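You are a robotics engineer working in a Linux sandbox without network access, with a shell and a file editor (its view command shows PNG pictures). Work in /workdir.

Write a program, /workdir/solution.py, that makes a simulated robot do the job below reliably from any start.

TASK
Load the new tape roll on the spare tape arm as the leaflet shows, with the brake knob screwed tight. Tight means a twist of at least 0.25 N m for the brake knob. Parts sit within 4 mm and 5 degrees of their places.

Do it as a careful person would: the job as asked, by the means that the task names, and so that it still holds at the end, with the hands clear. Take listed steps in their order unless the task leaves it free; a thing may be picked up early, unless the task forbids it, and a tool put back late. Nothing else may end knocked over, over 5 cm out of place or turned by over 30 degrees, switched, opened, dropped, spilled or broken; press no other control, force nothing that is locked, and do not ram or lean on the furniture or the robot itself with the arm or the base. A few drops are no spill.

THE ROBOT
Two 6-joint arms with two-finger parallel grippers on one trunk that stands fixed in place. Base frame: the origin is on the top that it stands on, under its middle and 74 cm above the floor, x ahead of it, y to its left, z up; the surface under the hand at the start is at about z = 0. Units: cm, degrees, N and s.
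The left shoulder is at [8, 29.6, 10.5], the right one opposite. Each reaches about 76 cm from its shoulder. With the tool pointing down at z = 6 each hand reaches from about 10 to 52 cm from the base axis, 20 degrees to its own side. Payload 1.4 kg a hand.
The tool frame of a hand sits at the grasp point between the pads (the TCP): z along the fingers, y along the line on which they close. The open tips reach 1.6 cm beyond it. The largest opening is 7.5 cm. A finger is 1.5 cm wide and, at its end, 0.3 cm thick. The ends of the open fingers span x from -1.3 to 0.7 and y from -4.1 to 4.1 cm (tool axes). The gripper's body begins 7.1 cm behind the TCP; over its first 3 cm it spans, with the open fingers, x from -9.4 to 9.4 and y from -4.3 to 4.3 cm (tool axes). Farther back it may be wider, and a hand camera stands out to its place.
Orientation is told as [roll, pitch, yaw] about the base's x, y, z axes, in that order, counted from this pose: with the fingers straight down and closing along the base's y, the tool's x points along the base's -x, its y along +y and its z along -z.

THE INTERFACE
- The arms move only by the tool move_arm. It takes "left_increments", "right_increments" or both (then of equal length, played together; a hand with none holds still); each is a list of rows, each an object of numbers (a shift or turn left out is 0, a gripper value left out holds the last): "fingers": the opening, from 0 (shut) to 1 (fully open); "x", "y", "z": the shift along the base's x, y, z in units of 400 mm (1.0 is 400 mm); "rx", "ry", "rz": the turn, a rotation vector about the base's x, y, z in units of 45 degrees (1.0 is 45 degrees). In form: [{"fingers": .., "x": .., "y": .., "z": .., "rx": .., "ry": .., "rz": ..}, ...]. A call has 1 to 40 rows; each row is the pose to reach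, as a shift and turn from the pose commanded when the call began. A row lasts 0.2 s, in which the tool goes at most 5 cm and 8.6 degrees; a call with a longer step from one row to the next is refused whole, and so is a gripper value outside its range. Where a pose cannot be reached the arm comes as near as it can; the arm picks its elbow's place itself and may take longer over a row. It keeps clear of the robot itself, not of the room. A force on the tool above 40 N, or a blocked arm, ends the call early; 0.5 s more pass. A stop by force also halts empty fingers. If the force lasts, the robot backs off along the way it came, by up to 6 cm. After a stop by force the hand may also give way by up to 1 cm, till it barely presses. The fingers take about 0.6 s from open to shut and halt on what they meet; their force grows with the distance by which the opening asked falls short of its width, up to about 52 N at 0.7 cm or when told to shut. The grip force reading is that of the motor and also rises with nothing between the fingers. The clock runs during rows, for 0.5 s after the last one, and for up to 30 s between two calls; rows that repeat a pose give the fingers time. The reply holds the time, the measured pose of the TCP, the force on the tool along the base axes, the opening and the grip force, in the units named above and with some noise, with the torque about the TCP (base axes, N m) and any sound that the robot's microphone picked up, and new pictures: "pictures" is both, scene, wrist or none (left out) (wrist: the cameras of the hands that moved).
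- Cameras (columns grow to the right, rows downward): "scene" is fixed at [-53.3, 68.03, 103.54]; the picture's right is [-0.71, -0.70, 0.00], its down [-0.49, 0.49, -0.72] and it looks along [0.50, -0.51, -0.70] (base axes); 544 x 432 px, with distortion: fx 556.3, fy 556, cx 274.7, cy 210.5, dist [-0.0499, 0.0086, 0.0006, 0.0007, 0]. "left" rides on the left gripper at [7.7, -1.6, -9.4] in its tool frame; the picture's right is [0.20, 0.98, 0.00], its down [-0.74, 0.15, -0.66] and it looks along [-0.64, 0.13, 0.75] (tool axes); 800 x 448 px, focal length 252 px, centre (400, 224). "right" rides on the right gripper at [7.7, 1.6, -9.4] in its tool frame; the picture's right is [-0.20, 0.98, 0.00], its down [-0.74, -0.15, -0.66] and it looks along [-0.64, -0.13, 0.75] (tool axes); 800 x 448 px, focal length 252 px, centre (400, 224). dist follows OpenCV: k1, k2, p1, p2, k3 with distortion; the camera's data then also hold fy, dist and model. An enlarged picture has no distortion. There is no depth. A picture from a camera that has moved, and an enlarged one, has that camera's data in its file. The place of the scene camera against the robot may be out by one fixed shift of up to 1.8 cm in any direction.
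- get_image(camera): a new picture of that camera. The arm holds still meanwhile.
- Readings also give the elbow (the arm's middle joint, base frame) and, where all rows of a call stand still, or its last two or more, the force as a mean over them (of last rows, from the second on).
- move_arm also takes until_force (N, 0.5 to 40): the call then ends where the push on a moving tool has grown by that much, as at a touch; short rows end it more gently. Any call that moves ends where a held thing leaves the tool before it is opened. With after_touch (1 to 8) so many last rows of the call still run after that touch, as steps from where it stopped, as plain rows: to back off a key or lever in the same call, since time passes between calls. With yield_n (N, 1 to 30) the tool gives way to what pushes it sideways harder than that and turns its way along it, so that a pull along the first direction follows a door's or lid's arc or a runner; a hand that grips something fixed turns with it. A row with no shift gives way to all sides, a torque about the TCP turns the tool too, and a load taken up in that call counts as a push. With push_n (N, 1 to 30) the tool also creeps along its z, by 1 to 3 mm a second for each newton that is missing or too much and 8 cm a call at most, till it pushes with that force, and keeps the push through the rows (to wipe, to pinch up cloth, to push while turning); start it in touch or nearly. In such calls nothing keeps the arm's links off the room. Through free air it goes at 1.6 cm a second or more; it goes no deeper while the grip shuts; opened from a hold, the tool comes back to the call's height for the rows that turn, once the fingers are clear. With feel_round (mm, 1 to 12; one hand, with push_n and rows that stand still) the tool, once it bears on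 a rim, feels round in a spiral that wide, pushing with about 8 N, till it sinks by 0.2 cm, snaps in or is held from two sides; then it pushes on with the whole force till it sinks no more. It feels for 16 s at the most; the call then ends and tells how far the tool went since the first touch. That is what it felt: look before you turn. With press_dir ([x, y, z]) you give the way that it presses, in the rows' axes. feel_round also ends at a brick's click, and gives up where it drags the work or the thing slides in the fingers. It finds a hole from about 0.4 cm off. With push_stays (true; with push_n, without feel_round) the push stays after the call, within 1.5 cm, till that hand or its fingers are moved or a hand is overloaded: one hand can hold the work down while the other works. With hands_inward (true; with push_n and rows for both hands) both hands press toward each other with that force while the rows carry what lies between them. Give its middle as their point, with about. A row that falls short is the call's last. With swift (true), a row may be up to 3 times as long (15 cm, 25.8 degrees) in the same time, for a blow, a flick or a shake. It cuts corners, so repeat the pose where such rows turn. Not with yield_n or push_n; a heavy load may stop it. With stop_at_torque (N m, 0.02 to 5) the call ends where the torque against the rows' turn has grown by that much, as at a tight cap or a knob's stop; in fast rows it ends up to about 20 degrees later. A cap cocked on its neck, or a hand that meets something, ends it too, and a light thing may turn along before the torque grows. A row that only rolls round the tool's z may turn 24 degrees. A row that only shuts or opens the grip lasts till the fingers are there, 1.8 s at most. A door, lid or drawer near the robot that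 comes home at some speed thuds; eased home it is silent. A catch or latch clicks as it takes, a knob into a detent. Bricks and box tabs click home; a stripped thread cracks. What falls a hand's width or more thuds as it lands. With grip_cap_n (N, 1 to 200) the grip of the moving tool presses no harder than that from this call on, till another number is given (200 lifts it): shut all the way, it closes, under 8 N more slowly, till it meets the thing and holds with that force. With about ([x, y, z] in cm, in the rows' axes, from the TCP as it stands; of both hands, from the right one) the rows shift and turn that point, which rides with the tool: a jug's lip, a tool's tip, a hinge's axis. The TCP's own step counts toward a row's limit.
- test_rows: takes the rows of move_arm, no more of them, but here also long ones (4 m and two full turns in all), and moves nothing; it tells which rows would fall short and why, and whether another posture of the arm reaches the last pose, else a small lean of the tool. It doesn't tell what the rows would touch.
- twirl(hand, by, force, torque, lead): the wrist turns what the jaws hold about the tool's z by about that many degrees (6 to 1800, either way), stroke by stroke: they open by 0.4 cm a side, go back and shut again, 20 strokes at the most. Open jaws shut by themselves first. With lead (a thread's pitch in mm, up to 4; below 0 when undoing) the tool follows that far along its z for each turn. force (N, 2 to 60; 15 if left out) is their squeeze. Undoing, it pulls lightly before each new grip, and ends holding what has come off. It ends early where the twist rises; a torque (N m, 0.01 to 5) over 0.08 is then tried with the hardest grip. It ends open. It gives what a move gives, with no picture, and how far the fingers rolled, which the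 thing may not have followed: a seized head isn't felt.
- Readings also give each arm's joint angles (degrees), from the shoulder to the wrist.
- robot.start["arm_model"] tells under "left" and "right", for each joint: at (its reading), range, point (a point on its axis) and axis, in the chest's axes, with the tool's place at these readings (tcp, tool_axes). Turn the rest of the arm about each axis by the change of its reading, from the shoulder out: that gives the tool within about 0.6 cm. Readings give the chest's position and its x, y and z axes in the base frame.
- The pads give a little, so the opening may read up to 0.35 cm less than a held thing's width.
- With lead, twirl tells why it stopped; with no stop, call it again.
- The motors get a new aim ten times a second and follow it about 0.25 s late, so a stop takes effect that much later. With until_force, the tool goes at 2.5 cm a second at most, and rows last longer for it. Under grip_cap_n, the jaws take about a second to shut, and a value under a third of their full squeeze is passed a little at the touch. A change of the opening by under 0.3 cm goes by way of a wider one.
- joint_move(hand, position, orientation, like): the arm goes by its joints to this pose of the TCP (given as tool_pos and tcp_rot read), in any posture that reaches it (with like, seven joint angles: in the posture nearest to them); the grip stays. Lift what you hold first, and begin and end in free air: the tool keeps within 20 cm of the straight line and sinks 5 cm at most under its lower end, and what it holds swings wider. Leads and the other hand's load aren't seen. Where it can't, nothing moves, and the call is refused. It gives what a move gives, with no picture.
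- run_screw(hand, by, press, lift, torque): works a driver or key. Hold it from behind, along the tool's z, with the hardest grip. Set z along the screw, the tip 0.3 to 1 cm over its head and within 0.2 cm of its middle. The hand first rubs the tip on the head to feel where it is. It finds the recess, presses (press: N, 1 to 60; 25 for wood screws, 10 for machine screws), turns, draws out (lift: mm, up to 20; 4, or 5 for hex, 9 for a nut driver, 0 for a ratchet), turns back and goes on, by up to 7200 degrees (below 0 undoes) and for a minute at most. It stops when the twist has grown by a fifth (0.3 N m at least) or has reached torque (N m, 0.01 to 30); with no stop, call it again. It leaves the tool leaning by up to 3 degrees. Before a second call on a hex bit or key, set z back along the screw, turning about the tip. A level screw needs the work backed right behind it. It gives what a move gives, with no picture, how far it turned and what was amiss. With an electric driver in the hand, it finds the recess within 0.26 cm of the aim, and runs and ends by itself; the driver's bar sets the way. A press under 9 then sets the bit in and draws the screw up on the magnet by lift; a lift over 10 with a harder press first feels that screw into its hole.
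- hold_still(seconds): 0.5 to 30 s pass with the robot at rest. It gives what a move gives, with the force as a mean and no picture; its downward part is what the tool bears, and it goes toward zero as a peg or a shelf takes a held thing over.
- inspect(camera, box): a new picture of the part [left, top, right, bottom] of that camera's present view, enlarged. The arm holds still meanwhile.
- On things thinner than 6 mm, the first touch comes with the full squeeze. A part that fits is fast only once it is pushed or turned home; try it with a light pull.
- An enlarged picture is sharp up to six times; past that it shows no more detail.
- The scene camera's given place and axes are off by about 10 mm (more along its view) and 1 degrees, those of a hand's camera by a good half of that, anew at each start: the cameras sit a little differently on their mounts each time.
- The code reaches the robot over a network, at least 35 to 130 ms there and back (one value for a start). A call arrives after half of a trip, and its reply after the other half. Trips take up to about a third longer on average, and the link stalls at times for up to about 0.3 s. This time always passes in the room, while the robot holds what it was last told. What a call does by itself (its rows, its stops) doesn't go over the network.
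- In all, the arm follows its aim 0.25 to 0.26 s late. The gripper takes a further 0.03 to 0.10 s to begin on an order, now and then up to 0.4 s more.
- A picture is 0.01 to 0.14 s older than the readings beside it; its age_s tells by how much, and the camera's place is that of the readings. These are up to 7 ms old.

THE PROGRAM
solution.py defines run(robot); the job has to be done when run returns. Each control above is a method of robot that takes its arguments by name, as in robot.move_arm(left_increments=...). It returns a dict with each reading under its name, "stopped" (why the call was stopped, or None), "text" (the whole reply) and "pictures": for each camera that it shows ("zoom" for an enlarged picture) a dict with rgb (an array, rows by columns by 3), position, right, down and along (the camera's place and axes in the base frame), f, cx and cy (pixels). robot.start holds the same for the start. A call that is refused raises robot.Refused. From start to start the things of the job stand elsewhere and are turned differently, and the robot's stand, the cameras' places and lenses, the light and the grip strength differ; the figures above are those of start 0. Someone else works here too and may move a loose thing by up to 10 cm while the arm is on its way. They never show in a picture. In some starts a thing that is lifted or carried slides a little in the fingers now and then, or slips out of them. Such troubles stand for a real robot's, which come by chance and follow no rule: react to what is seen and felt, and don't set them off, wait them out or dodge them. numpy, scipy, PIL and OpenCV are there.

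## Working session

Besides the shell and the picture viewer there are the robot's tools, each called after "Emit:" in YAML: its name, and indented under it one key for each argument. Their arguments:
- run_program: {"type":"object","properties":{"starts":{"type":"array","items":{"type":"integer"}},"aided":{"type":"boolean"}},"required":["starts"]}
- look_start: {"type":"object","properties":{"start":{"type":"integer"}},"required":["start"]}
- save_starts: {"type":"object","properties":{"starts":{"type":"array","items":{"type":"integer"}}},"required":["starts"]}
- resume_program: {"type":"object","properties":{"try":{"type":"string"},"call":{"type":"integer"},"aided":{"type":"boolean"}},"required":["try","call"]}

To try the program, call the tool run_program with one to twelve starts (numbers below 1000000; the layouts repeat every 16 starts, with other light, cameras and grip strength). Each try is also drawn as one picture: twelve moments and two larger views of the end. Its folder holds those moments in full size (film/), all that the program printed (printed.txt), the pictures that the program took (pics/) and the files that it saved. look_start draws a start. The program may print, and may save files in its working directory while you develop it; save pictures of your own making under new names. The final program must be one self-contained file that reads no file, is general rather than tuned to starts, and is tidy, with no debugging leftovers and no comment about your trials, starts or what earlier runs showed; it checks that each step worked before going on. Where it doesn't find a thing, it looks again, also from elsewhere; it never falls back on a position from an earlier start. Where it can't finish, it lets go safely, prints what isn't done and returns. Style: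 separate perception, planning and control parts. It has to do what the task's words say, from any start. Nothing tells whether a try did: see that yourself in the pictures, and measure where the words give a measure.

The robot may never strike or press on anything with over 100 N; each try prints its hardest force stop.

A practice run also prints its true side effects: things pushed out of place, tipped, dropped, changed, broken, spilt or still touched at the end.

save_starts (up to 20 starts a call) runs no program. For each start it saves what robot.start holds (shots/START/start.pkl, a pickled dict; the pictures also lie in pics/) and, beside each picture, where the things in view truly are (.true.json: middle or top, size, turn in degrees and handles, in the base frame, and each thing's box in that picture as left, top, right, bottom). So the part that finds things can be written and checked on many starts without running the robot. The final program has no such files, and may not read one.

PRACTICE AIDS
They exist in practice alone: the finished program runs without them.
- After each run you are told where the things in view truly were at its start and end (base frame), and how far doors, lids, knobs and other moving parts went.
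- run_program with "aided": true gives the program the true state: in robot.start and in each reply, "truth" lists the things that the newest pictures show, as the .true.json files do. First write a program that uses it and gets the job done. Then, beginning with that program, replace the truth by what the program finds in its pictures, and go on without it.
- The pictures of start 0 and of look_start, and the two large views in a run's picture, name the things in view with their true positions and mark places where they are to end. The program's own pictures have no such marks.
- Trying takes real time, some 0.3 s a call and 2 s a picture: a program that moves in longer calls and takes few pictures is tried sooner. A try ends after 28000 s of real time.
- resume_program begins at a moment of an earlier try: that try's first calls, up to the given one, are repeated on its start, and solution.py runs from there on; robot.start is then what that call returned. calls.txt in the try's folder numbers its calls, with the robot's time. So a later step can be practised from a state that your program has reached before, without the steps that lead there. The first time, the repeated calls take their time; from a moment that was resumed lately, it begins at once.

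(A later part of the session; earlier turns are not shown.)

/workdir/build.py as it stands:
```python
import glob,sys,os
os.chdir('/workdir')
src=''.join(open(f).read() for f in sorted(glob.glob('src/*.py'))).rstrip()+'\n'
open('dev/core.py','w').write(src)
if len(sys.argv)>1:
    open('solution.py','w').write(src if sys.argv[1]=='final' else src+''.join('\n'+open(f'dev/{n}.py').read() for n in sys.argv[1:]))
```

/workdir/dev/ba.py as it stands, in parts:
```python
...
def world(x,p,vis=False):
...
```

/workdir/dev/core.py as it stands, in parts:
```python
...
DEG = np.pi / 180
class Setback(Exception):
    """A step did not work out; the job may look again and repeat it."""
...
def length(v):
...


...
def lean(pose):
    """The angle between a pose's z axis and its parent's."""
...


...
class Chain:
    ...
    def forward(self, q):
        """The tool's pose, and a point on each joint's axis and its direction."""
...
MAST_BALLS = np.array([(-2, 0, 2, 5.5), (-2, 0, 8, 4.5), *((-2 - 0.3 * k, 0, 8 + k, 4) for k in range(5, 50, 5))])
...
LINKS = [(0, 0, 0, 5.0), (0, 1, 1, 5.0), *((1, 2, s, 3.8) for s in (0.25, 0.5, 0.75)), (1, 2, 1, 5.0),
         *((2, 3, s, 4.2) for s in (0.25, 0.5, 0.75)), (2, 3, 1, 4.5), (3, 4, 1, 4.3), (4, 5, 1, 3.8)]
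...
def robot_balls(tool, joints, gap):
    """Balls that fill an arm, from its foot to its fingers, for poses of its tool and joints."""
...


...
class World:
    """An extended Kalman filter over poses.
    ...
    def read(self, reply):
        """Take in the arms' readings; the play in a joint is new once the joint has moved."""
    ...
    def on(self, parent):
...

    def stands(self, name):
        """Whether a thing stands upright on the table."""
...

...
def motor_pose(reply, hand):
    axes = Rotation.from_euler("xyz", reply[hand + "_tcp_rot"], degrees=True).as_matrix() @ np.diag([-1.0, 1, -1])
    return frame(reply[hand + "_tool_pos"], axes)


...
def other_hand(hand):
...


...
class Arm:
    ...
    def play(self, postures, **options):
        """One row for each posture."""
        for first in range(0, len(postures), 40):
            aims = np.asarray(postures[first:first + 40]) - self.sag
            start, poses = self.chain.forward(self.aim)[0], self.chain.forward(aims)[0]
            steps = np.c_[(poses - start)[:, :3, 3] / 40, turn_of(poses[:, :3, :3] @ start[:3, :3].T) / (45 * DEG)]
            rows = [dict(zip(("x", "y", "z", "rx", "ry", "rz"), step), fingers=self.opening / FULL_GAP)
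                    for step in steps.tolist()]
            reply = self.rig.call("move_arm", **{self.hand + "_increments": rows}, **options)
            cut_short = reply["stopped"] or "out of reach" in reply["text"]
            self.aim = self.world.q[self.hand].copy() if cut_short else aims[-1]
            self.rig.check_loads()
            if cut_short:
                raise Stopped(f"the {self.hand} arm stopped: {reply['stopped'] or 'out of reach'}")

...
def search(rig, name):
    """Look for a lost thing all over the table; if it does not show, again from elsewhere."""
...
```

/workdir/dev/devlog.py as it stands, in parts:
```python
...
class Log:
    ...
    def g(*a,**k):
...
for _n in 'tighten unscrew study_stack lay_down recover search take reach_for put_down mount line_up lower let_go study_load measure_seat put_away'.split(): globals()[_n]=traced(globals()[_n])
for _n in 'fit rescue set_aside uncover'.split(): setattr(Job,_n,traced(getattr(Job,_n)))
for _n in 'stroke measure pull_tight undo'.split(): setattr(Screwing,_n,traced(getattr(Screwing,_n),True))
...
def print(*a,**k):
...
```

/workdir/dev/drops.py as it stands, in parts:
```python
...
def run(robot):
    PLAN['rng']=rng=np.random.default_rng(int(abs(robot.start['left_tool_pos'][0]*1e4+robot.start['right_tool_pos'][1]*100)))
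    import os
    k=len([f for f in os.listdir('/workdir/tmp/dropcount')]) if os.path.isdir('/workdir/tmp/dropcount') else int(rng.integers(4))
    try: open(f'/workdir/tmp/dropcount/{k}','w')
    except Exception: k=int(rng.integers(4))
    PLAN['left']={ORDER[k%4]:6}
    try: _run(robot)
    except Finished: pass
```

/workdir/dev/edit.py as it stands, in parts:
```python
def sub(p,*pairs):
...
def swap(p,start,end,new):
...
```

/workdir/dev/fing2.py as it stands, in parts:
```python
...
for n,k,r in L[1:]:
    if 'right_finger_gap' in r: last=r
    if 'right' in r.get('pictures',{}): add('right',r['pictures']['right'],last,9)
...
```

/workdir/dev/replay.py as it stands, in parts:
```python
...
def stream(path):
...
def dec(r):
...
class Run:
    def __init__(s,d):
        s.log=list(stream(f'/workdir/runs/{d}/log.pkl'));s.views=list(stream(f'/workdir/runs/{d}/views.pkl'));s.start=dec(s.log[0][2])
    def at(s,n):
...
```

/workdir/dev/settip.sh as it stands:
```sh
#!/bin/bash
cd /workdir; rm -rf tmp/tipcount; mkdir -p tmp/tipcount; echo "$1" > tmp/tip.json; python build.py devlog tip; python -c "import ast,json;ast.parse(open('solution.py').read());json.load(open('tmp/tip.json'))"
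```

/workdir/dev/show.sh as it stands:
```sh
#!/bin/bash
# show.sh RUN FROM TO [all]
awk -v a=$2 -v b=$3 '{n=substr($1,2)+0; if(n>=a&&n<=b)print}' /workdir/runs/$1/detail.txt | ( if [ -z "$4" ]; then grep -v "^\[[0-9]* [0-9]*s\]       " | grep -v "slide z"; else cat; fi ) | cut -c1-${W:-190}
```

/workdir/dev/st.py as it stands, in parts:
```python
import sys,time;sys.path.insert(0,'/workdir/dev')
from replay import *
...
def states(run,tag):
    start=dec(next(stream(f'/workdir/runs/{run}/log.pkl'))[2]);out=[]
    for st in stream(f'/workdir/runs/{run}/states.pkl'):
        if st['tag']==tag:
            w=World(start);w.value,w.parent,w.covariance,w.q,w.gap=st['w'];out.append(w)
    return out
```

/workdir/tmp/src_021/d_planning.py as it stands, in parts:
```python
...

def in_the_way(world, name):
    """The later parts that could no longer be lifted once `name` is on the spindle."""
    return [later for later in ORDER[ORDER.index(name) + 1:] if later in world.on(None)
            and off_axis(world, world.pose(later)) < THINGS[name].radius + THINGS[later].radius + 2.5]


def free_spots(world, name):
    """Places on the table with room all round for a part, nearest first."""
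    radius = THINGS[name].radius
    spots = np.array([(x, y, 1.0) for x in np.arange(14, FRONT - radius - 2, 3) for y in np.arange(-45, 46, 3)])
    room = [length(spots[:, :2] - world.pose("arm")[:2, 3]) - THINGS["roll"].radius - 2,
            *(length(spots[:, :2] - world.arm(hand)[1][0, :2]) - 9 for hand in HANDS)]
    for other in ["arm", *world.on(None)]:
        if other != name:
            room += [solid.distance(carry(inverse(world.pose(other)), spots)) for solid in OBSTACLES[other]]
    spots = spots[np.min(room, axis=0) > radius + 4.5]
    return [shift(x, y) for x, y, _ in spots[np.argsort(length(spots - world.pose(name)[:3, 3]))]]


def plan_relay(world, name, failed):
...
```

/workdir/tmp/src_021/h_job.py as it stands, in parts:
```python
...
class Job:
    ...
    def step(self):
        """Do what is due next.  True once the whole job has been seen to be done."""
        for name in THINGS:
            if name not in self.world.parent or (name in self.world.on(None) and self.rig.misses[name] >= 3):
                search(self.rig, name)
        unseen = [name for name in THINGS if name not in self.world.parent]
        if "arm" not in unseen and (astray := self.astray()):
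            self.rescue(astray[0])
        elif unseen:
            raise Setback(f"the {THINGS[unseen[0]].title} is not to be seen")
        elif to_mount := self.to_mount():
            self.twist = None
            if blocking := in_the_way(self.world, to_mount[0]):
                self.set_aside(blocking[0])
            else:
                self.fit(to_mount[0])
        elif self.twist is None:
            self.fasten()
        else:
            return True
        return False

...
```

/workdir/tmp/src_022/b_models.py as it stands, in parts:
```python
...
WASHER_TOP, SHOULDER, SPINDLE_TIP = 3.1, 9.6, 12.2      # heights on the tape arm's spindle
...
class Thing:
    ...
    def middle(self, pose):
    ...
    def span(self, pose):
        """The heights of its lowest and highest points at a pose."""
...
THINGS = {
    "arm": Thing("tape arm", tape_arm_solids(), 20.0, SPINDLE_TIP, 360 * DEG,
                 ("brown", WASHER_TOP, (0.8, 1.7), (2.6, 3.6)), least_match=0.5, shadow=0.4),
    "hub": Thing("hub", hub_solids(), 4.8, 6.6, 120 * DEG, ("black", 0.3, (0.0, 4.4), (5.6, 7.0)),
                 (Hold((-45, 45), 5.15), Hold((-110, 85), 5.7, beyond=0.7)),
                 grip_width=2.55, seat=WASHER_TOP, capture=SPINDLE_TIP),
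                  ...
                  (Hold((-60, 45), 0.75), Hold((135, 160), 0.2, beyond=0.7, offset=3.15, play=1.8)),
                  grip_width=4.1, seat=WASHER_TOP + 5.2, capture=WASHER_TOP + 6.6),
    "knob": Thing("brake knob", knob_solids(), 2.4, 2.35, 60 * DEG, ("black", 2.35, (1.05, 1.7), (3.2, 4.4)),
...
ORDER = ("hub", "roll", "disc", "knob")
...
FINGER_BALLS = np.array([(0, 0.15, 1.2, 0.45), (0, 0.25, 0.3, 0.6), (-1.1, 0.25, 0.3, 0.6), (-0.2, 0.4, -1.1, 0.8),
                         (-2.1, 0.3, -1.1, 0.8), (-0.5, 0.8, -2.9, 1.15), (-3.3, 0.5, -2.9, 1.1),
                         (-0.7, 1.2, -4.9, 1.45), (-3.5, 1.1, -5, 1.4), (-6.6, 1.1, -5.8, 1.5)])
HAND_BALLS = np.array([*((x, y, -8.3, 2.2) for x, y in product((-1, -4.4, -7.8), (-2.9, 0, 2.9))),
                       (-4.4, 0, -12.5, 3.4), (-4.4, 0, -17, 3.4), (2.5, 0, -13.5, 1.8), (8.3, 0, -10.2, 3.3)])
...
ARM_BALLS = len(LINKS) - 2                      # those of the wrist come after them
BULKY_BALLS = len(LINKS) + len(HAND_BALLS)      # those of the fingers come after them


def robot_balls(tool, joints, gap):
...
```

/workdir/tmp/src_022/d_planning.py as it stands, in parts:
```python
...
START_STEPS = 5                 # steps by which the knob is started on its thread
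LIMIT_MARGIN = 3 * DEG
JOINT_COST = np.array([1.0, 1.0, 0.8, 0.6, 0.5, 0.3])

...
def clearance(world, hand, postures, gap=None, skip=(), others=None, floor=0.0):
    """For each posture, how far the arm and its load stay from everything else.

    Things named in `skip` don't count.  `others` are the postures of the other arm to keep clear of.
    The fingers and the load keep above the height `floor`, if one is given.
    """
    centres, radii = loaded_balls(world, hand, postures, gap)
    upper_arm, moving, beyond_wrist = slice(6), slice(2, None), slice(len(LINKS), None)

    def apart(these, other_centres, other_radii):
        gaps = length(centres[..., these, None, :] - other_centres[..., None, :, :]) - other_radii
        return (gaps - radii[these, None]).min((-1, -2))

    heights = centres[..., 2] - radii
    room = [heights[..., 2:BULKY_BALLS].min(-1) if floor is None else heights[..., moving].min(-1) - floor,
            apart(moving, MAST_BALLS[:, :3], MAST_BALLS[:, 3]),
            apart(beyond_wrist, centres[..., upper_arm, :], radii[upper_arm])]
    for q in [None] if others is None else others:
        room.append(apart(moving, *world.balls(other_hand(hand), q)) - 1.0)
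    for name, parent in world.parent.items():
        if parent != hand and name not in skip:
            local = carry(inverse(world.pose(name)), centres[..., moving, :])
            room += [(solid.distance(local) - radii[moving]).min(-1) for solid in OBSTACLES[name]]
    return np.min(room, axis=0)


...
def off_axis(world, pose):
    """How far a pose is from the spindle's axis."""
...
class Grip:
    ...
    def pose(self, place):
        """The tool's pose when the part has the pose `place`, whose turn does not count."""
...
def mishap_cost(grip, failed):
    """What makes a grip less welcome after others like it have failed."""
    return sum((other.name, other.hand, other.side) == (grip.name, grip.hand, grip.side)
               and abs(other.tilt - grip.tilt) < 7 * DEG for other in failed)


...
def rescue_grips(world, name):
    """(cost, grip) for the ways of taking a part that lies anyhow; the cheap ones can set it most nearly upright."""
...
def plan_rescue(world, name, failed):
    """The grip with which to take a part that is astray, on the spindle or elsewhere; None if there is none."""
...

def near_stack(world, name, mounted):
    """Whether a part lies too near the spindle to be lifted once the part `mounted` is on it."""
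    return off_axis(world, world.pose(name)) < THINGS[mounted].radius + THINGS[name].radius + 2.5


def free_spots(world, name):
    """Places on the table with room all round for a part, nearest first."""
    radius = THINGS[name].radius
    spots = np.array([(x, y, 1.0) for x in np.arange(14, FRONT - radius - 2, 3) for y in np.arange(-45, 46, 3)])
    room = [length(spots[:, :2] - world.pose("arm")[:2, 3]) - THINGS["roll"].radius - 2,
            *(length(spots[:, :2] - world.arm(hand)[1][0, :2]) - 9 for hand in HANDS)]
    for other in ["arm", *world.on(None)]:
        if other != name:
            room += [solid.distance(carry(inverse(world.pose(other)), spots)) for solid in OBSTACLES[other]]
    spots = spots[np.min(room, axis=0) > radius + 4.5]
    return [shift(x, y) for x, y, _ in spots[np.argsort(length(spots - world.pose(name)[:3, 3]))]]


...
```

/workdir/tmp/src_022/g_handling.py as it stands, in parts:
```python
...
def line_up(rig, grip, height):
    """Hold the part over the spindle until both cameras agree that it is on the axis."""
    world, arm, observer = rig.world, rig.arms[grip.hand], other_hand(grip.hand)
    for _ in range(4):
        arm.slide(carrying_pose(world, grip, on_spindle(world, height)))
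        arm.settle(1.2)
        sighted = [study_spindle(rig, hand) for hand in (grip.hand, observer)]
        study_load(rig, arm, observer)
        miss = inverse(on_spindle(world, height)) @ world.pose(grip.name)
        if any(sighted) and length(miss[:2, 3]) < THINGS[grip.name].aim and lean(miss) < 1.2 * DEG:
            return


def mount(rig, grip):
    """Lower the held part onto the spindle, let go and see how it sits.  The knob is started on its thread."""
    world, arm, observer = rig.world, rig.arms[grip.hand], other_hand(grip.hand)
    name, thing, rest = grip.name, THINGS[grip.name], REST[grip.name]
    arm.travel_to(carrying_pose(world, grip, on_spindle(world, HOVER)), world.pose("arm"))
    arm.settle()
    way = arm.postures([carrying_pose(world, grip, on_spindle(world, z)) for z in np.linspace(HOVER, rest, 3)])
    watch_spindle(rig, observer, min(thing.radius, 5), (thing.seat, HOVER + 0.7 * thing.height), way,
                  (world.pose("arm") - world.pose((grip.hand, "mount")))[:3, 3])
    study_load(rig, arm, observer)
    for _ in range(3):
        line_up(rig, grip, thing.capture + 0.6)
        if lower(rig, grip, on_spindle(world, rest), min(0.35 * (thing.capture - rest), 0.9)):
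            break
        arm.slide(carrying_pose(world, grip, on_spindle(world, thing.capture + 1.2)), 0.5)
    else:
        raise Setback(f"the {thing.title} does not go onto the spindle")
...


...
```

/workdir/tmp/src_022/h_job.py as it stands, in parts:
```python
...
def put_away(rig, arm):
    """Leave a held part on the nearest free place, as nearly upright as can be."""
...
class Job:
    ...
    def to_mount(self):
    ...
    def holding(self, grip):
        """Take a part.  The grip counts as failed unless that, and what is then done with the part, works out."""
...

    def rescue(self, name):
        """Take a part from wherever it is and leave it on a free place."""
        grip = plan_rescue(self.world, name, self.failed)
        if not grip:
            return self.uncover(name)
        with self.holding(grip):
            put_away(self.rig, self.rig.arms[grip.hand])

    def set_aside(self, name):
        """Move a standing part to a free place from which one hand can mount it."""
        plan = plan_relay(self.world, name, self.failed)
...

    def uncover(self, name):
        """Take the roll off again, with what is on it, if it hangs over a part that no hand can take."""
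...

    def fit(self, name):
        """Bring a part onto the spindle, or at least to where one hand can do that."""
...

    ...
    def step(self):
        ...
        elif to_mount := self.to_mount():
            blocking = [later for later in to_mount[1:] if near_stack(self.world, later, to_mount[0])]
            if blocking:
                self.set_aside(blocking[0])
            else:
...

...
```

```bash
cd /workdir && export OMP_NUM_THREADS=1 && cat dev/st.py && cat > tmp/k.py <<'EOF'
import sys,glob;sys.path.insert(0,'/workdir/dev')
from replay import *
from core import *
np.set_printoptions(precision=2,suppress=True,linewidth=200)
def parts(w,h):
    c,r=robot_balls(*w.chain[h].forward(w.q[h])[:2],w.gap[h])
    G=length(c[:,None]-c)-r[:,None]-r
    own=G[len(LINKS):,:6];i,j=np.unravel_index(own.argmin(),own.shape)
    M=length(c[2:,None]-MAST_BALLS[:,:3])-r[2:,None]-MAST_BALLS[:,3];a,b=np.unravel_index(M.argmin(),M.shape)
    return own.min(),(i,j),M.min(),(a+2,b),c[a+2]
for run in ['021_start4','023_start7']:
    log=list(stream(f'runs/{run}/log.pkl'));w=World(dec(log[0][2]))
    for n,(name,k,r) in enumerate(log):
        if "robot's body" in r.get('text',''):
            w.read(r);h='right' if 'right_increments' in k else 'left'
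            print(run,n,r[h+'_tool_pos'],np.degrees(w.q[h]),*parts(w,h))
log=list(stream(f'runs/023_start7/log.pkl'))
for n in (*range(327,332),*range(379,383)):
    r=log[n][2];print(n,log[n][0],r.get('right_tool_pos'),r.get('right_finger_gap'),r.get('right_grip_force'),r.get('right_wrist_force'),r['text'][:100].replace('\n',' '))
# smallest clearances in moves that went through
out=[]
for d in glob.glob('runs/02[23]_*'):
    log=list(stream(f'{d}/log.pkl'));w=World(dec(log[0][2]))
    for n,(name,k,r) in enumerate(log):
        if name=='move_arm' and "robot's body" not in r['text']:
            w.read(r);h='right' if 'right_increments' in k else 'left';p=parts(w,h);out.append((p[0],p[2],d,n,p[1],p[3]))
print(sorted(out)[:8]);print(sorted(out,key=lambda o:o[1])[:8])
EOF
python tmp/k.py | sed 's/np.int64//g;s/np.float64//g'
```

```text
import sys,time;sys.path.insert(0,'/workdir/dev')
from replay import *
from core import *
np.set_printoptions(precision=2,suppress=True,linewidth=200)
def states(run,tag):
    start=dec(next(stream(f'/workdir/runs/{run}/log.pkl'))[2]);out=[]
    for st in stream(f'/workdir/runs/{run}/states.pkl'):
        if st['tag']==tag:
            w=World(start);w.value,w.parent,w.covariance,w.q,w.gap=st['w'];out.append(w)
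    return out
021_start4 93 [9.88, 18.13, 2.67] [71.1  47.22 70.29 60.09 60.92 91.17] 19.619670357859498 ((10), (5)) 13.027616409364494 ((40), (0)) [10.64 14.81  4.87]
023_start7 429 [14.04, -21.38, 4.92] [ 72.07  -4.97 135.06  70.19  99.47 -31.34] 2.2882255502644684 ((20), (1)) 9.605348493944994 ((20), (1)) [  8.86 -12.03   9.81]
023_start7 441 [14.31, -21.67, 4.41] [ 71.6    3.62 132.9   71.15 101.95 -24.84] 2.070086099587856 ((12), (2)) 9.600613577556171 ((10), (1)) [13.88 -6.34 14.79]
023_start7 448 [14.31, -20.53, 7.25] [ 67.65  -9.48 130.33  74.1   96.93 -28.37] 2.704497985075637 ((12), (2)) 10.688324310922983 ((20), (1)) [ 10.39 -11.1   13.07]
023_start7 454 [14.11, -19.32, 6.74] [ 73.25   2.84 125.78  76.45 100.64 -21.93] 2.9340006108325856 ((12), (2)) 8.43790830216054 ((20), (1)) [ 9.85 -9.06 10.58]
023_start7 460 [14.21, -20.92, 7.51] [ 69.02  -9.05 130.3   75.45  98.13 -28.22] 2.693487738608791 ((18), (1)) 10.564921675011266 ((20), (1)) [  9.98 -11.4   12.95]
023_start7 467 [14.16, -19.58, 6.6] [ 73.59   2.82 126.53  76.22 101.03 -23.13] 3.018350466925442 ((12), (2)) 8.445359732111676 ((20), (1)) [ 9.64 -9.4  10.35]
023_start7 474 [14.22, -21.03, 7.44] [ 68.77  -8.9  130.46  75.49  97.95 -28.97] 2.601696539596217 ((18), (1)) 10.612502515092618 ((20), (1)) [  9.98 -11.51  12.87]
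327 move_arm [15.34, -22.96, 3.45] 5.87 0.1 [-0.1, 4.1, 8.2] time_s: 640.9 left_tool_pos: [38.91, 33.59, 39.21] left_tcp_rot: [-27.1, 42.9, 118.7] left_wrist_for
328 move_arm [15.17, -23.52, 3.47] 4.16 50.9 [1.0, 1.7, 7.6] time_s: 642.6 left_tool_pos: [38.91, 33.59, 39.21] left_tcp_rot: [-27.1, 42.9, 118.7] left_wrist_for
329 move_arm [15.47, -23.07, 5.43] 3.77 51.7 [0.1, -0.2, -2.6] time_s: 644.5 left_tool_pos: [38.91, 33.59, 39.21] left_tcp_rot: [-27.1, 42.9, 118.7] left_wrist_for
330 move_arm [15.55, -22.96, 6.57] 0.01 39.6 [0.3, 0.1, 0.2] time_s: 646.1 left_tool_pos: [38.91, 33.61, 39.21] left_tcp_rot: [-27.1, 42.9, 118.7] left_wrist_for
331 move_arm [15.54, -22.96, 6.57] 0.01 39.9 [-0.1, 0.1, 0.2] time_s: 647.3 left_tool_pos: [38.85, 33.7, 39.22] left_tcp_rot: [-27.4, 42.8, 118.5] left_wrist_forc
379 move_arm [15.64, -22.58, 3.69] 5.87 0.1 [-0.3, 1.0, 7.9] time_s: 743.4 left_tool_pos: [38.96, 33.65, 39.1] left_tcp_rot: [-26.8, 43.2, 118.8] left_wrist_forc
380 move_arm [15.65, -22.94, 4.0] 3.74 52.1 [0.4, 0.5, 6.6] time_s: 745.5 left_tool_pos: [38.95, 33.65, 39.1] left_tcp_rot: [-26.8, 43.2, 118.8] left_wrist_forc
381 move_arm [15.92, -21.87, 5.21] 3.74 52.1 [-0.1, 0.7, -2.8] time_s: 747.3 left_tool_pos: [38.95, 33.64, 39.1] left_tcp_rot: [-26.8, 43.2, 118.8] left_wrist_forc
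382 move_arm [15.96, -21.91, 6.45] 0.03 38.3 [-0.1, -0.2, -0.2] time_s: 748.9 left_tool_pos: [38.95, 33.68, 39.1] left_tcp_rot: [-26.8, 43.2, 118.8] left_wrist_forc
[((2.064126669580615), (9.608551524834827), 'runs/023_start7', 444, ((12), (2)), ((10), (1))), ((2.194674443739342), (9.762104906373448), 'runs/023_start7', 433, ((20), (1)), ((20), (1))), ((2.2771879556150365), (9.624445857247743), 'runs/023_start7', 432, ((20), (1)), ((20), (1))), ((2.2964412166419272), (10.60951994017185), 'runs/023_start7', 478, ((18), (1)), ((20), (1))), ((2.298385895779016), (13.037703193142274), 'runs/023_start7', 146, ((12), (1)), ((24), (1))), ((2.329090174527675), (9.643626724372844), 'runs/023_start7', 445, ((12), (2)), ((10), (1))), ((2.3422118083373897), (12.983705295971813), 'runs/022_start39', 81, ((12), (1)), ((24), (1))), ((2.345130547541097), (16.821034261411032), 'runs/023_start5', 88, ((12), (1)), ((24), (1)))]
[((6.910016776442775), (1.8639108871851642), 'runs/023_start9', 421, ((12), (3)), ((18), (1))), ((6.903360964385681), (3.3261653136521554), 'runs/023_start9', 419, ((12), (2)), ((10), (1))), ((6.904315062356713), (3.3387489038691447), 'runs/023_start9', 420, ((12), (2)), ((10), (1))), ((6.899174952154188), (3.3557165026495452), 'runs/023_start9', 418, ((12), (2)), ((10), (1))), ((20.321608884364885), (3.3876477883882723), 'runs/022_start34', 122, ((12), (3)), ((24), (1))), ((20.324461582753365), (3.402648008931382), 'runs/022_start34', 121, ((12), (3)), ((24), (1))), ((6.897985622255434), (3.4240928813332454), 'runs/023_start9', 417, ((12), (2)), ((10), (1))), ((20.30624966709828), (3.426891676192853), 'runs/022_start34', 119, ((12), (3)), ((24), (1)))]
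```

```bash
cd /workdir && W=170 dev/show.sh 023_start9 183 590 | grep -v "study_load\|lower\|reach_for  <\|let_go  <\|> recover\|< recover\|< take\|< put_\|< rescue\|line_up\|measure_seat\|< search"
```

```text
[183 379s] ** UPSET knob r 1.8 -> ([33.6, -7.5, 9.5], 180)
[183 379s] > search  knob
[233 440s] > locate_fallen knob [32.   -6.25  9.  ] 8
[233 440s] < locate_fallen knob@None [ 2.73 -7.53  9.38] lean 179.4 | truth [33.6, -7.5, 9.5] 180
[233 440s] > rescue  knob
[233 440s] > uncover  knob
[233 440s] > rescue  disc
[233 440s] > take  <disc left t20 s1 a-52>
[242 487s] < reach_for  disc@arm [0.05 0.11 9.34] lean 0.2 | truth [31.1, 0.1, 9.3] 0
[247 495s] > put_away  left
[247 495s] > put_down  <disc left t20 s-1 a-38> [29. 21.  0.] l0
[259 515s] < let_go  disc@None [-0.32 19.81  1.09] lean 0.8 | truth [31.0, 19.7, 1.0] 0
[261 521s] > rescue  roll
[261 521s] > take  <roll left t20 s-1 a-82>
[270 542s] < reach_for  roll@arm [ 0.13 -0.04  5.95] lean 0.3 | truth [31.1, 0.0, 5.9] 0
[275 550s] > put_away  left
[276 553s] > put_down  <roll left t20 s-1 a37> [26. 39.  0.] l0
[287 574s] < let_go  roll@None [-2.91 37.72  2.55] lean 0.3 | truth [28.5, 37.4, 2.4] 0
[289 578s] < uncover  knob@None [ 2.7  -7.59  9.41] lean 178.7 | truth [34.1, 42.9, 6.0] 180
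[289 578s] > rescue  knob
[289 578s] > take  <knob right t130 s1 a15>
[293 590s] X reach_for the brake knob is not where it was
[293 590s] X take the brake knob is not where it was
[293 590s] X rescue the brake knob is not where it was
[293 590s] ** Setback: the brake knob is not where it was.
[298 600s] > search  knob
[344 655s] > locate_fallen knob [26.75 40.25  1.5 ] 6
[344 655s] < locate_fallen knob lost
[344 655s] > locate_fallen knob [  5.25 -20.5    1.5 ] 7
[344 655s] < locate_fallen knob lost
[344 655s] > locate_fallen knob [32.   44.25  4.  ] 5
[344 655s] < locate_fallen knob lost
[395 781s] > locate_fallen knob [31.5  43.75  6.5 ] 7
[395 781s] < locate_fallen knob@None [ 2.64 43.26  6.04] lean 179.8 | truth [34.1, 42.9, 6.0] 180
[395 781s] > rescue  knob
[395 781s] > take  <knob left t-140 s1 a330>
[404 822s] < reach_for  knob@None [ 2.56 43.1   6.05] lean 179.1 | truth [34.1, 42.9, 6.0] 180
[409 830s] > put_away  left
[409 830s] > put_down  <knob left t-140 s1 a-124> [17.  18.   2.6] l95
[421 865s] < let_go  knob@None [-11.57  17.97   2.5 ] lean 93.6 | truth [17.6, 14.5, 1.2] 0
[422 873s] > search  knob
[470 933s] > locate_fallen knob [26.75 40.25  1.5 ] 6
[470 933s] < locate_fallen knob lost
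[470 933s] > locate_fallen knob [15.75 15.25  1.5 ] 7
[470 933s] < locate_fallen knob@None [-13.68  14.38   1.18] lean 0.0 | truth [17.6, 14.5, 1.2] 0
[470 933s] > fit  roll
[470 933s] > take  <roll left t20 s-1 a36>
[479 979s] < reach_for  roll@None [-2.99 37.57  2.41] lean 0.1 | truth [28.5, 37.5, 2.4] 0
[484 987s] > mount  <roll left t20 s-1 a-82>
[508 1033s] < let_go  roll@arm [-0.22 -0.08  5.95] lean 1.0 | truth [31.0, 0.0, 5.9] 0
[510 1033s] < mount  roll@arm [-0.01 -0.06  5.94] lean 0.2 | truth [31.0, 0.0, 5.9] 0
[510 1033s] < fit  roll@arm [-0.01 -0.06  5.94] lean 0.2 | truth [31.0, 0.0, 5.9] 0
[512 1049s] > fit  disc
[512 1049s] > take  <disc left t20 s1 a-38>
[521 1068s] < reach_for  disc@None [-0.27 19.77  1.  ] lean 0.1 | truth [31.0, 19.7, 1.0] 0
[526 1076s] > mount  <disc left t20 s1 a-52>
[584 1165s] < let_go  disc@arm [-0.1   0.03  9.33] lean 0.2 | truth [30.9, 0.1, 9.3] 0
[586 1165s] < mount  disc@arm [-0.05  0.08  9.33] lean 0.0 | truth [30.9, 0.1, 9.3] 0
[586 1165s] < fit  disc@arm [-0.05  0.08  9.33] lean 0.0 | truth [30.9, 0.1, 9.3] 0
[589 1178s] ** AFTER knob@None [-13.66  14.43   1.18] lean 0.0 | truth [17.6, 14.5, 1.2] 0
[589 1178s] > take  <knob right t20 s1 a77>
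```

```bash
cd /workdir && W=200 dev/show.sh 023_start9 526 586 all | grep -v "arm True\|roll True\|hub True\|knob True\|hub False\|> study_load\|arm False"
```

```text
[526 1076s]       left x2.2 disc True n91 q0.93 [ 0.06 -0.02  0.  ] [0.12 0.02 0.  ]
[526 1076s] < study_load  disc@left [-1.75 20.87  7.06] lean 0.8 | truth [29.5, 20.8, 7.0] 1
[526 1076s] < take  disc@left [-1.75 20.87  7.06] lean 0.8 | truth [29.5, 20.8, 7.0] 1
[526 1076s] > mount  <disc left t20 s1 a-52>
[530 1089s]       right x1.0 disc True n91 q0.83 [ 0.26 -0.1  -0.02] [-0.11  0.2   0.17]
[531 1089s]       left x2.2 disc True n90 q0.92 [-0.    0.02  0.  ] [-0.16 -0.12 -0.  ]
[532 1089s]       right x4.5 disc True n91 q0.90 [ 0.04 -0.01  0.02] [ 0.23 -0.22 -0.01]
[532 1089s] < study_load  disc@left [ 0.08  0.18 14.71] lean 0.2 | truth [31.0, 0.1, 14.6] 0
[532 1089s] > line_up  <disc left t20 s1 a-52> 10.299999999999999
[533 1093s]     slide z 12.56 lag [ 0.05  0.05 -0.06] [0.73 0.63 0.01] F [2.6, -2.4, 0.6] M [0.04, 0.02, 0.03] gap 4.02
[537 1095s]       left x2.2 disc True n92 q0.91 [0.01 0.04 0.03] [ 0.24 -0.08 -0.  ]
[538 1095s]       right x3.9 disc True n89 q0.96 [ 0.03 -0.08  0.  ] [-0.15 -0.07 -0.  ]
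[538 1095s] < study_load  disc@left [-0.12 -0.02 11.13] lean 0.0 | truth [30.9, -0.1, 11.1] 0
[538 1095s] < line_up  disc@left [-0.12 -0.02 11.13] lean 0.0 | truth [30.9, -0.1, 11.1] 0
[538 1095s] > lower  <disc left t20 s1 a-52> [29.35  1.14  8.29] l0 0.4899999999999995
[539 1098s]     slide z 12.07 lag [-0.03 -0.08  0.34] [-0.03  0.12 -0.18] F [1.8, -3.1, 3.1] M [0.13, 0.06, 0.0] gap 4.02
[540 1100s]     slide z 12.04 lag [-0.04 -0.06  1.  ] [-0.41 -0.2  -0.1 ] F [1.3, -3.1, 6.1] M [0.18, 0.09, -0.04] gap 4.02
[541 1100s]       left x2.2 disc True n92 q0.91 [0.01 0.05 0.02] [ 0.15  0.04 -0.  ]
[541 1100s] < study_load  disc@left [-0.1  -0.01 10.76] lean 0.6 | truth [30.9, -0.1, 10.7] 1
[543 1107s]     slide z 12.02 lag [ 0.01 -0.08  1.  ] [-0.95 -0.79 -0.07] F [-1.3, 1.3, 1.7] M [0.05, -0.01, 0.02] gap 4.02
[544 1107s]       left x2.2 disc True n92 q0.91 [-0.  0. -0.] [ 0.01 -0.   -0.  ]
[544 1107s] < study_load  disc@left [-0.01 -0.07 10.74] lean 1.5 | truth [31.0, -0.1, 10.7] 2
[546 1115s]     slide z 12.04 lag [ 0.11 -0.27  1.02] [-1.05 -1.28  0.23] F [-0.2, -1.1, 2.9] M [0.08, 0.01, 0.02] gap 4.02
[547 1115s]       left x2.2 disc True n93 q0.92 [-0.  0. -0.] [ 0.02 -0.01 -0.  ]
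[547 1115s] < study_load  disc@left [ 0.11 -0.26 10.76] lean 1.9 | truth [31.1, -0.3, 10.8] 2
[547 1115s] < lower  disc@left [ 0.11 -0.26 10.76] lean 1.9 | truth [31.1, -0.3, 10.8] 2
[548 1118s]     slide z 13.43 lag [-0.01 -0.    0.24] [-0.41 -0.62  0.3 ] F [-2.5, 2.6, -2.9] M [-0.05, -0.05, 0.05] gap 4.02
[548 1118s] > line_up  <disc left t20 s1 a-52> 10.299999999999999
[549 1119s]     slide z 13.40 lag [-0.01  0.01  0.81] [-0.41 -0.62  0.29] F [-0.6, -1.0, 0.5] M [0.04, -0.04, 0.01] gap 4.02
[553 1121s]       left x2.2 disc True n94 q0.89 [-0.01 -0.02 -0.02] [-0.1   0.05  0.  ]
[554 1121s]       right x4.0 disc True n89 q0.94 [ 0.04 -0.07 -0.  ] [-0.09 -0.08 -0.01]
[554 1121s] < study_load  disc@left [-0.09  0.1  11.57] lean 0.6 | truth [30.9, 0.1, 11.5] 1
[554 1121s] < line_up  disc@left [-0.09  0.1  11.57] lean 0.6 | truth [30.9, 0.1, 11.5] 1
[554 1121s] > lower  <disc left t20 s1 a-52> [29.35  1.14  8.29] l0 0.4899999999999995
[555 1124s]     slide z 12.65 lag [0.02 0.03 0.47] [-0.06 -0.19  0.31] F [-1.4, 0.9, -0.3] M [0.03, 0.03, -0.01] gap 4.02
[556 1125s]     slide z 12.09 lag [ 0.08 -0.06  0.61] [-0.29 -0.37  0.2 ] F [0.1, -0.7, 1.4] M [0.02, 0.04, -0.01] gap 4.02
[557 1127s]     slide z 12.02 lag [ 0.08 -0.11  1.24] [-0.3  -0.37  0.18] F [1.3, -2.4, 8.1] M [0.23, 0.16, 0.04] gap 4.02
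[558 1127s]       left x2.2 disc True n94 q0.90 [0.01 0.05 0.03] [ 0.15 -0.04 -0.  ]
[558 1127s] < study_load  disc@left [ 0.03 -0.06 10.73] lean 0.6 | truth [31.0, -0.1, 10.7] 1
[560 1134s]     slide z 12.01 lag [ 0.22 -0.24  1.27] [-1.55 -1.59  0.01] F [-3.3, 4.2, 1.0] M [0.04, 0.03, 0.01] gap 4.02
[561 1134s]       left x2.2 disc True n93 q0.90 [-0.    0.   -0.01] [ 0.04  0.05 -0.  ]
[561 1134s] < study_load  disc@left [ 0.23 -0.25 10.74] lean 2.5 | truth [31.2, -0.3, 10.8] 3
[563 1142s]     slide z 12.06 lag [ 0.5  -0.43  1.3 ] [-1.67 -1.74  0.13] F [-0.4, -0.3, 4.3] M [0.16, 0.03, 0.05] gap 4.02
[564 1142s]       left x2.2 disc True n90 q0.93 [ 0.  0. -0.] [0.05 0.01 0.  ]
[564 1142s] < study_load  disc@left [ 0.51 -0.43 10.78] lean 2.6 | truth [31.5, -0.5, 10.8] 3
[564 1142s] < lower  disc@left [ 0.51 -0.43 10.78] lean 2.6 | truth [31.5, -0.5, 10.8] 3
[565 1144s]     slide z 13.33 lag [ 0.18 -0.02  0.14] [-0.26 -0.55  0.15] F [-2.8, 3.1, -2.2] M [-0.03, -0.04, -0.01] gap 4.02
[565 1144s] > line_up  <disc left t20 s1 a-52> 10.299999999999999
[566 1146s]     slide z 13.14 lag [ 0.17 -0.04  0.55] [-0.18 -0.5   0.24] F [0.3, -0.2, 1.5] M [0.06, -0.01, 0.04] gap 4.02
[570 1148s]       left x2.2 disc True n92 q0.89 [-0.   -0.01 -0.  ] [-0.12  0.01 -0.01]
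[571 1148s]       right x4.0 disc True n88 q0.93 [ 0.09 -0.09 -0.04] [-0.1  -0.14 -0.02]
[571 1148s] < study_load  disc@left [ 0.2  -0.11 11.43] lean 0.8 | truth [31.2, -0.1, 11.4] 1
[572 1151s]     slide z 12.72 lag [ 0.2  -0.11  0.1 ] [-0.4  -0.22 -0.02] F [0.0, -0.9, 0.7] M [-0.02, -0.01, 0.02] gap 4.02
[576 1153s]       left x2.2 disc True n92 q0.91 [0.01 0.04 0.03] [ 0.16 -0.02 -0.01]
[577 1153s]       right x4.0 disc True n89 q0.94 [ 0.06 -0.07 -0.04] [-0.16 -0.05  0.01]
[577 1153s] < study_load  disc@left [ 0.01  0.06 11.19] lean 0.2 | truth [31.0, 0.0, 11.2] 0
[577 1153s] < line_up  disc@left [ 0.01  0.06 11.19] lean 0.2 | truth [31.0, 0.0, 11.2] 0
[577 1153s] > lower  <disc left t20 s1 a-52> [29.35  1.14  8.29] l0 0.4899999999999995
[578 1156s]     slide z 12.15 lag [-0.02  0.06  0.35] [0.14 0.32 0.05] F [1.6, -0.3, 0.0] M [0.04, 0.05, -0.06] gap 4.02
[579 1158s]     slide z 11.39 lag [-0.02  0.02  0.29] [0.06 0.25 0.03] F [1.6, -1.2, 1.9] M [0.06, 0.0, -0.01] gap 4.02
[580 1159s]     slide z 10.76 lag [-0.02  0.05  0.36] [0.05 0.25 0.02] F [1.3, -1.7, 1.1] M [0.05, 0.04, -0.01] gap 4.02
[581 1160s]     slide z 10.62 lag [-0.05  0.01  0.92] [0.05 0.24 0.  ] F [3.1, -1.9, 7.0] M [0.36, 0.12, -0.03] gap 4.02
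[581 1160s] < lower  disc@left [-0.09  0.04  9.31] lean 0.2 | truth [30.9, 0.1, 9.3] 0
[581 1160s] > let_go  <disc left t20 s1 a-52> arm
[584 1165s] < let_go  disc@arm [-0.1   0.03  9.33] lean 0.2 | truth [30.9, 0.1, 9.3] 0
[584 1165s] > measure_seat  disc 
[585 1165s]       right x3.6 disc True n64 q0.82 [ 0.17 -0.05 -0.04] [-0.13 -0.28 -0.  ]
[586 1165s]       left x2.1 disc True n98 q0.88 [-0.14  0.07 -0.01] [ 0.36  0.12 -0.08]
[586 1165s] < measure_seat  disc@arm [-0.06  0.07  9.34] lean 0.0 | truth [30.9, 0.1, 9.3] 0
[586 1165s] < mount  disc@arm [-0.05  0.08  9.33] lean 0.0 | truth [30.9, 0.1, 9.3] 0
[586 1165s] < fit  disc@arm [-0.05  0.08  9.33] lean 0.0 | truth [30.9, 0.1, 9.3] 0
```

```bash
cd /workdir && cat > dev/mstat.py <<'EOF'
import glob,re,sys,collections
rows=collections.defaultdict(list)
for d in sorted(sum((glob.glob(f'/workdir/runs/{p}*') for p in sys.argv[1:]),[])):
    try: L=open(d+'/detail.txt').read().split('\n')
    except FileNotFoundError: continue
    cur=None
    for i,l in enumerate(L):
        m=re.search(r'> mount  <(\w+)',l)
        if m: cur=[m[1],[],d[-11:]];rows[m[1]].append(cur)
        if cur and '< line_up' in l:
            v=[float(x) for x in re.search(r'@\w+ \[([^\]]*)\]',l)[1].split()];miss=(v[0]**2+v[1]**2)**.5
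            j=next(k for k in range(i,len(L)) if '< lower' in L[k] or 'X lower' in L[k])
            cur[1].append(f"{miss:.2f}/{sum('> study_load' in x for x in L[i:j])}")
        if re.search(r'[<X] mount',l): cur=None
for k,v in rows.items(): print(k,len(v),' | '.join(','.join(c[1]) for c in v))
EOF
python dev/mstat.py 014 015 016 022 023
```

```text
hub 32 0.07/0 | 0.04/0 | 0.01/0 | 0.05/0 | 0.11/0 | 0.08/0 | 0.06/0 | 0.04/0 | 0.01/0 | 0.07/0,0.09/0 | 0.15/0 | 0.06/1 | 0.13/0 | 0.04/0 | 0.08/0 | 0.04/0 | 0.08/0 | 0.05/0 | 0.10/0 | 0.06/0 | 0.06/0 | 0.08/0 | 0.08/0 | 0.11/0 | 0.11/0 | 0.07/0 | 0.10/0 | 0.06/0 | 0.13/0 | 0.08/0 | 0.10/0 | 0.16/0
roll 30 0.07/0 | 0.15/0,0.07/0 | 0.24/0 | 0.18/0 | 0.19/0 | 0.06/0 | 0.15/0 | 0.16/0 | 0.10/0 | 0.17/0 | 0.06/0 | 0.21/0 | 0.01/0 | 0.09/0 | 0.06/0 | 0.08/0 | 0.02/0 | 0.06/0 | 0.14/0 | 0.05/0 | 0.02/0 | 0.19/0 | 0.12/0 | 0.14/0 | 0.11/0 | 0.03/0 | 0.23/0 | 0.24/0 | 0.04/0 | 0.11/0
disc 25 0.03/0 | 0.13/0 | 0.08/0 | 0.10/0 | 0.06/0 | 0.04/0 | 0.10/0 | 0.07/0 | 0.13/0 | 0.12/0 | 0.12/0 | 0.10/3,0.04/0 | 0.08/1 | 0.02/0 | 0.05/0 | 0.05/2 | 0.05/0 | 0.05/0 | 0.09/1 | 0.04/0 | 0.09/0 | 0.09/0 | 0.08/1 | 0.05/1 | 0.12/3,0.13/3,0.06/0
knob 19 0.04/0 | 0.07/0 | 0.06/0 | 0.08/0 | 0.04/0 | 0.05/0 | 0.14/0 | 0.06/0 | 0.05/0 | 0.06/0 | 0.10/0 | 0.11/0 | 0.04/0 | 0.04/0 | 0.07/0 | 0.03/1 | 0.02/0 | 0.12/0 | 0.04/1
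```

```bash
cd /workdir && export OMP_NUM_THREADS=1 && cat > tmp/k.py <<'EOF'
import sys,glob;sys.path.insert(0,'/workdir/dev')
from replay import *
from core import *
np.set_printoptions(precision=2,suppress=True,linewidth=200)
def parts(w,h):
    c,r=robot_balls(*w.chain[h].forward(w.q[h])[:2],w.gap[h]);o=other_hand(h)
    c2,r2=robot_balls(*w.chain[o].forward(w.q[o])[:2],w.gap[o])
    G=length(c[:,None]-c2)-r[:,None]-r2;i,j=np.unravel_index(G.argmin(),G.shape)
    return round(G.min(),2),int(i),int(j),c[i],c2[j]
log=list(stream(f'runs/021_start4/log.pkl'));w=World(dec(log[0][2]));w.read(log[93][2]);print(parts(w,'right'))
print(w.chain['left'].points)
out=[]
for d in glob.glob('runs/02[123]_*')+glob.glob('runs/015*'):
    try: log=list(stream(f'{d}/log.pkl'))
    except Exception: continue
    w=World(dec(log[0][2]))
    for n,(name,k,r) in enumerate(log):
        if name=='move_arm' and "robot's body" not in r['text']:
            w.read(r);h='right' if 'right_increments' in k else 'left';out.append((*parts(w,h)[:3],d,n))
print(*sorted(out)[:12],sep='\n')
EOF
python tmp/k.py | sed 's/np.int64//g;s/np.float64//g'; grep -l "robot's body" runs/*/detail.txt
```

```text
((5.19), 24, 1, array([ 7.59, 18.52, 15.61]), array([ 7.73, 31.  , 10.51]))
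[[ 6.   30.    6.42]
 [ 8.   29.98 10.51]
 [19.15 29.88 34.44]
 [44.34 29.67 35.76]
 [48.03 29.64 28.23]
 [43.97 29.63 24.84]]
((2.85), 44, 35, 'runs/023_start9', 583)
((3.19), 14, 25, 'runs/022_start35', 58)
((3.2), 14, 25, 'runs/022_start35', 57)
((3.2), 14, 25, 'runs/022_start35', 59)
((3.24), 14, 25, 'runs/015_start19', 65)
((3.25), 12, 35, 'runs/023_start5', 59)
((3.27), 12, 35, 'runs/023_start5', 58)
((3.28), 14, 25, 'runs/015_start19', 66)
((3.28), 14, 27, 'runs/022_start35', 56)
((3.29), 14, 25, 'runs/015_start19', 64)
((3.29), 14, 25, 'runs/022_start35', 60)
((3.35), 12, 35, 'runs/023_start5', 60)
runs/021_start4/detail.txt
runs/023_start7/detail.txt
```

```bash
cd /workdir && export OMP_NUM_THREADS=1 && cat > tmp/s.py <<'EOF'
import sys; sys.path.insert(0,'/workdir/dev')
from edit import *
sub('b_models.py',('''                  grip_width=4.1, seat=WASHER_TOP + 5.2, capture=WASHER_TOP + 6.6),''','''                  grip_width=4.1, seat=WASHER_TOP + 5.2, capture=WASHER_TOP + 6.6, aim=0.09),'''),
('''BULKY_BALLS = len(LINKS) + len(HAND_BALLS)      # those of the fingers come after them
''','''BULKY_BALLS = len(LINKS) + len(HAND_BALLS)      # those of the fingers come after them
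ALL_BALLS = BULKY_BALLS + 2 * len(FINGER_BALLS)
'''))
sub('d_planning.py',
('''    The fingers and the load keep above the height `floor`, if one is given.
''','''    The fingers and the load keep above the height `floor`.  Without one they are taken to be guided
    by close looks, and may come near the table and nearer to things.
'''),
('''            apart(beyond_wrist, centres[..., upper_arm, :], radii[upper_arm])]
''','''            apart(beyond_wrist, centres[..., upper_arm, :], radii[upper_arm]) - 1.5]
'''),
('''    for name, parent in world.parent.items():
        if parent != hand and name not in skip:
''','''    if floor is None:
        radii[BULKY_BALLS:ALL_BALLS] -= 0.5
    for name, parent in world.parent.items():
        if parent != hand and name not in skip:
'''),
('''    return sum((other.name, other.hand, other.side) == (grip.name, grip.hand, grip.side)
               and abs(other.tilt - grip.tilt) < 7 * DEG for other in failed)
''','''    return sum(1.5 if other.side == grip.side and abs(other.tilt - grip.tilt) < 7 * DEG else 0.5
               for other in failed if (other.name, other.hand) == (grip.name, grip.hand))
'''))
swap('d_planning.py','def near_stack(world','def free_spots','''def in_the_way(world, name):
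    """The later parts that lie too near the spindle to be lifted once `name` is on it."""
    count = ORDER.index(name) + 1
    widest = max(THINGS[mounted].radius for mounted in ORDER[:count])
    return [later for later in ORDER[count:]
            if off_axis(world, world.pose(later)) < widest + THINGS[later].radius + ELBOW_ROOM]


def crowding(world, name):
    """The other parts close beside or over one; for any of them on the spindle, the topmost there."""
    middles = {part: THINGS[part].middle(world.pose(part)) for part in ORDER if part in world.parent}
    near = [other for other in middles if other != name
            and length((middles[other] - middles[name])[:2]) < THINGS[other].radius + THINGS[name].radius + ELBOW_ROOM
            and THINGS[other].span(world.pose(other))[1] > middles[name][2]]
    topmost = max(world.on("arm"), key=ORDER.index, default=None)
    return [topmost if world.parent[other] == "arm" else other for other in near]


''')
sub('d_planning.py',('''LIMIT_MARGIN = 3 * DEG
''','''ELBOW_ROOM = 2.5                # that a part needs beside it to be taken
LIMIT_MARGIN = 3 * DEG
'''))
swap('h_job.py','    def uncover(self','    def fit(self','')
swap('h_job.py','    def rescue(self','    def set_aside','''    def rescue(self, name):
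        """Take a part from wherever it is and leave it on a free place; failing that, a part that crowds it."""
        for part in (name, *crowding(self.world, name)):
            if grip := plan_rescue(self.world, part, self.failed):
                with self.holding(grip):
                    put_away(self.rig, self.rig.arms[grip.hand])
                return
        raise Setback(f"no hand can take the {THINGS[name].title} where it lies")

''')
sub('h_job.py',('''            blocking = [later for later in to_mount[1:] if near_stack(self.world, later, to_mount[0])]
            if blocking:
''','''            if blocking := in_the_way(self.world, to_mount[0]):
'''))
sub('g_handling.py',('''    for _ in range(3):
        line_up(''','''    for _ in range(4):
        line_up('''))
EOF
python tmp/s.py; sed -i "s/'fit rescue set_aside uncover'/'fit rescue set_aside'/" dev/devlog.py; python build.py; cat > tmp/k.py <<'EOF'
import sys,glob;sys.path.insert(0,'/workdir/dev')
from st import *
def sh(g): return g and f'<{g.name} {g.hand} t{g.tilt/DEG:.0f} s{g.side} a{g.azimuth/DEG:.0f}>'
for run in ('023_start5','023_start7','023_start9'):
    for w in states(run,'rescue'):
        for n in ORDER:
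            if w.parent.get(n,1) is None and not w.stands(n):
                t=time.time();r=sorted((x for x in rescue_grips(w,n) if np.isfinite(x[0])),key=lambda x:x[0])
                print(run,n,w.pose(n)[:3,3],round(lean(w.pose(n))/DEG),len(r),[(round(c,1),sh(g)) for c,g in r[:3]],crowding(w,n),round(time.time()-t,1))
EOF
python tmp/k.py | sed 's/np.float64//g' | uniq -w 45
```

```text
023_start5 disc [32.47 -3.72  8.22] 0 157 [((2.0), '<disc left t20 s1 a120>'), ((2.0), '<disc left t20 s1 a135>'), ((2.0), '<disc left t20 s1 a150>')] ['roll'] 6.3
023_start5 disc [32.46 -3.69  8.29] 0 180 [((0.0), '<disc left t20 s1 a165>'), ((0.0), '<disc left t20 s1 a150>'), ((0.0), '<disc right t20 s1 a330>')] ['hub'] 6.5
023_start5 disc [8.47 9.71 4.68] 0 269 [((1.9), '<disc right t20 s1 a90>'), ((1.9), '<disc right t20 s1 a105>'), ((1.9), '<disc right t20 s1 a75>')] [] 4.7
023_start7 disc [ 12.45 -23.05   2.07] 180 4 [((10.6), '<disc right t150 s-1 a180>'), ((10.8), '<disc right t150 s-1 a195>'), ((11.1), '<disc right t155 s-1 a195>')] ['knob'] 3.8
023_start7 disc [ 12.76 -22.65   2.21] 180 7 [((10.4), '<disc right t150 s-1 a165>'), ((10.7), '<disc right t155 s-1 a180>'), ((10.7), '<disc right t155 s-1 a165>')] ['knob'] 4.1
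023_start7 disc [ 11.47 -22.5    2.19] 180 3 [((10.9), '<disc right t150 s-1 a180>'), ((11.1), '<disc right t155 s-1 a180>'), ((11.4), '<disc left t160 s1 a255>')] ['knob'] 3.8
023_start7 disc [ 11.35 -22.67   2.3 ] 178 0 [] ['knob'] 3.8
023_start7 disc [ 11.35 -22.74   2.31] 179 1 [((11.7), '<disc left t160 s1 a240>')] ['knob'] 4.1
023_start9 knob [32.11 -6.42 10.55] 179 154 [((9.3), '<knob right t130 s1 a15>'), ((9.7), '<knob right t135 s1 a15>'), ((10.0), '<knob right t140 s1 a15>')] ['disc', 'disc'] 9.4
023_start9 knob [32.04 -6.48 10.62] 178 228 [((9.2), '<knob right t130 s1 a15>'), ((9.6), '<knob right t135 s1 a15>'), ((9.9), '<knob right t140 s1 a15>')] ['roll'] 9.4
023_start9 knob [32.09 -6.5  10.58] 179 260 [((7.4), '<knob right t130 s1 a15>'), ((7.7), '<knob right t135 s1 a15>'), ((7.9), '<knob right t125 s1 a30>')] ['hub'] 7.8
023_start9 knob [32.03 44.38  7.21] 180 241 [((9.8), '<knob left t135 s1 a240>'), ((10.0), '<knob left t140 s1 a225>'), ((10.0), '<knob left t140 s1 a240>')] [] 6.2
023_start9 knob [26.17 -4.8   8.48] 7 312 [((1.7), '<knob right t20 s1 a30>'), ((1.7), '<knob right t20 s1 a330>'), ((1.8), '<knob right t20 s1 a0>')] ['disc', 'disc'] 7.3
023_start9 knob [22.21 -0.97  8.15] 1 179 [((2.0), '<knob right t20 s1 a0>'), ((2.1), '<knob left t20 s1 a330>'), ((2.1), '<knob right t20 s1 a345>')] ['disc', 'disc'] 6.4
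023_start9 knob [22.26 -1.06  8.3 ] 1 352 [((1.9), '<knob right t20 s1 a120>'), ((1.9), '<knob right t20 s1 a135>'), ((1.9), '<knob right t20 s1 a105>')] ['roll'] 6.8
023_start9 knob [22.23 -1.06  8.32] 1 357 [((0.0), '<knob right t20 s1 a120>'), ((0.0), '<knob left t20 s1 a75>'), ((0.0), '<knob right t20 s1 a75>')] ['hub'] 6.8
023_start9 knob [ 19.61 -35.72   4.48] 0 89 [((2.2), '<knob right t20 s1 a120>'), ((2.2), '<knob right t20 s1 a135>'), ((2.4), '<knob right t20 s1 a0>')] [] 6.2
```

```bash
cd /workdir && dev/settip.sh '[["roll",["disc",2,7],["disc",8,10],["disc",8,10],["disc",8,10]],["disc",["knob",2,5],["knob",4,9],["knob",6,9],["knob",3,9]],["roll",["disc",8,10],["disc",8,10],["disc",8,10],"finish"]]'
```

```text
(no output)
```

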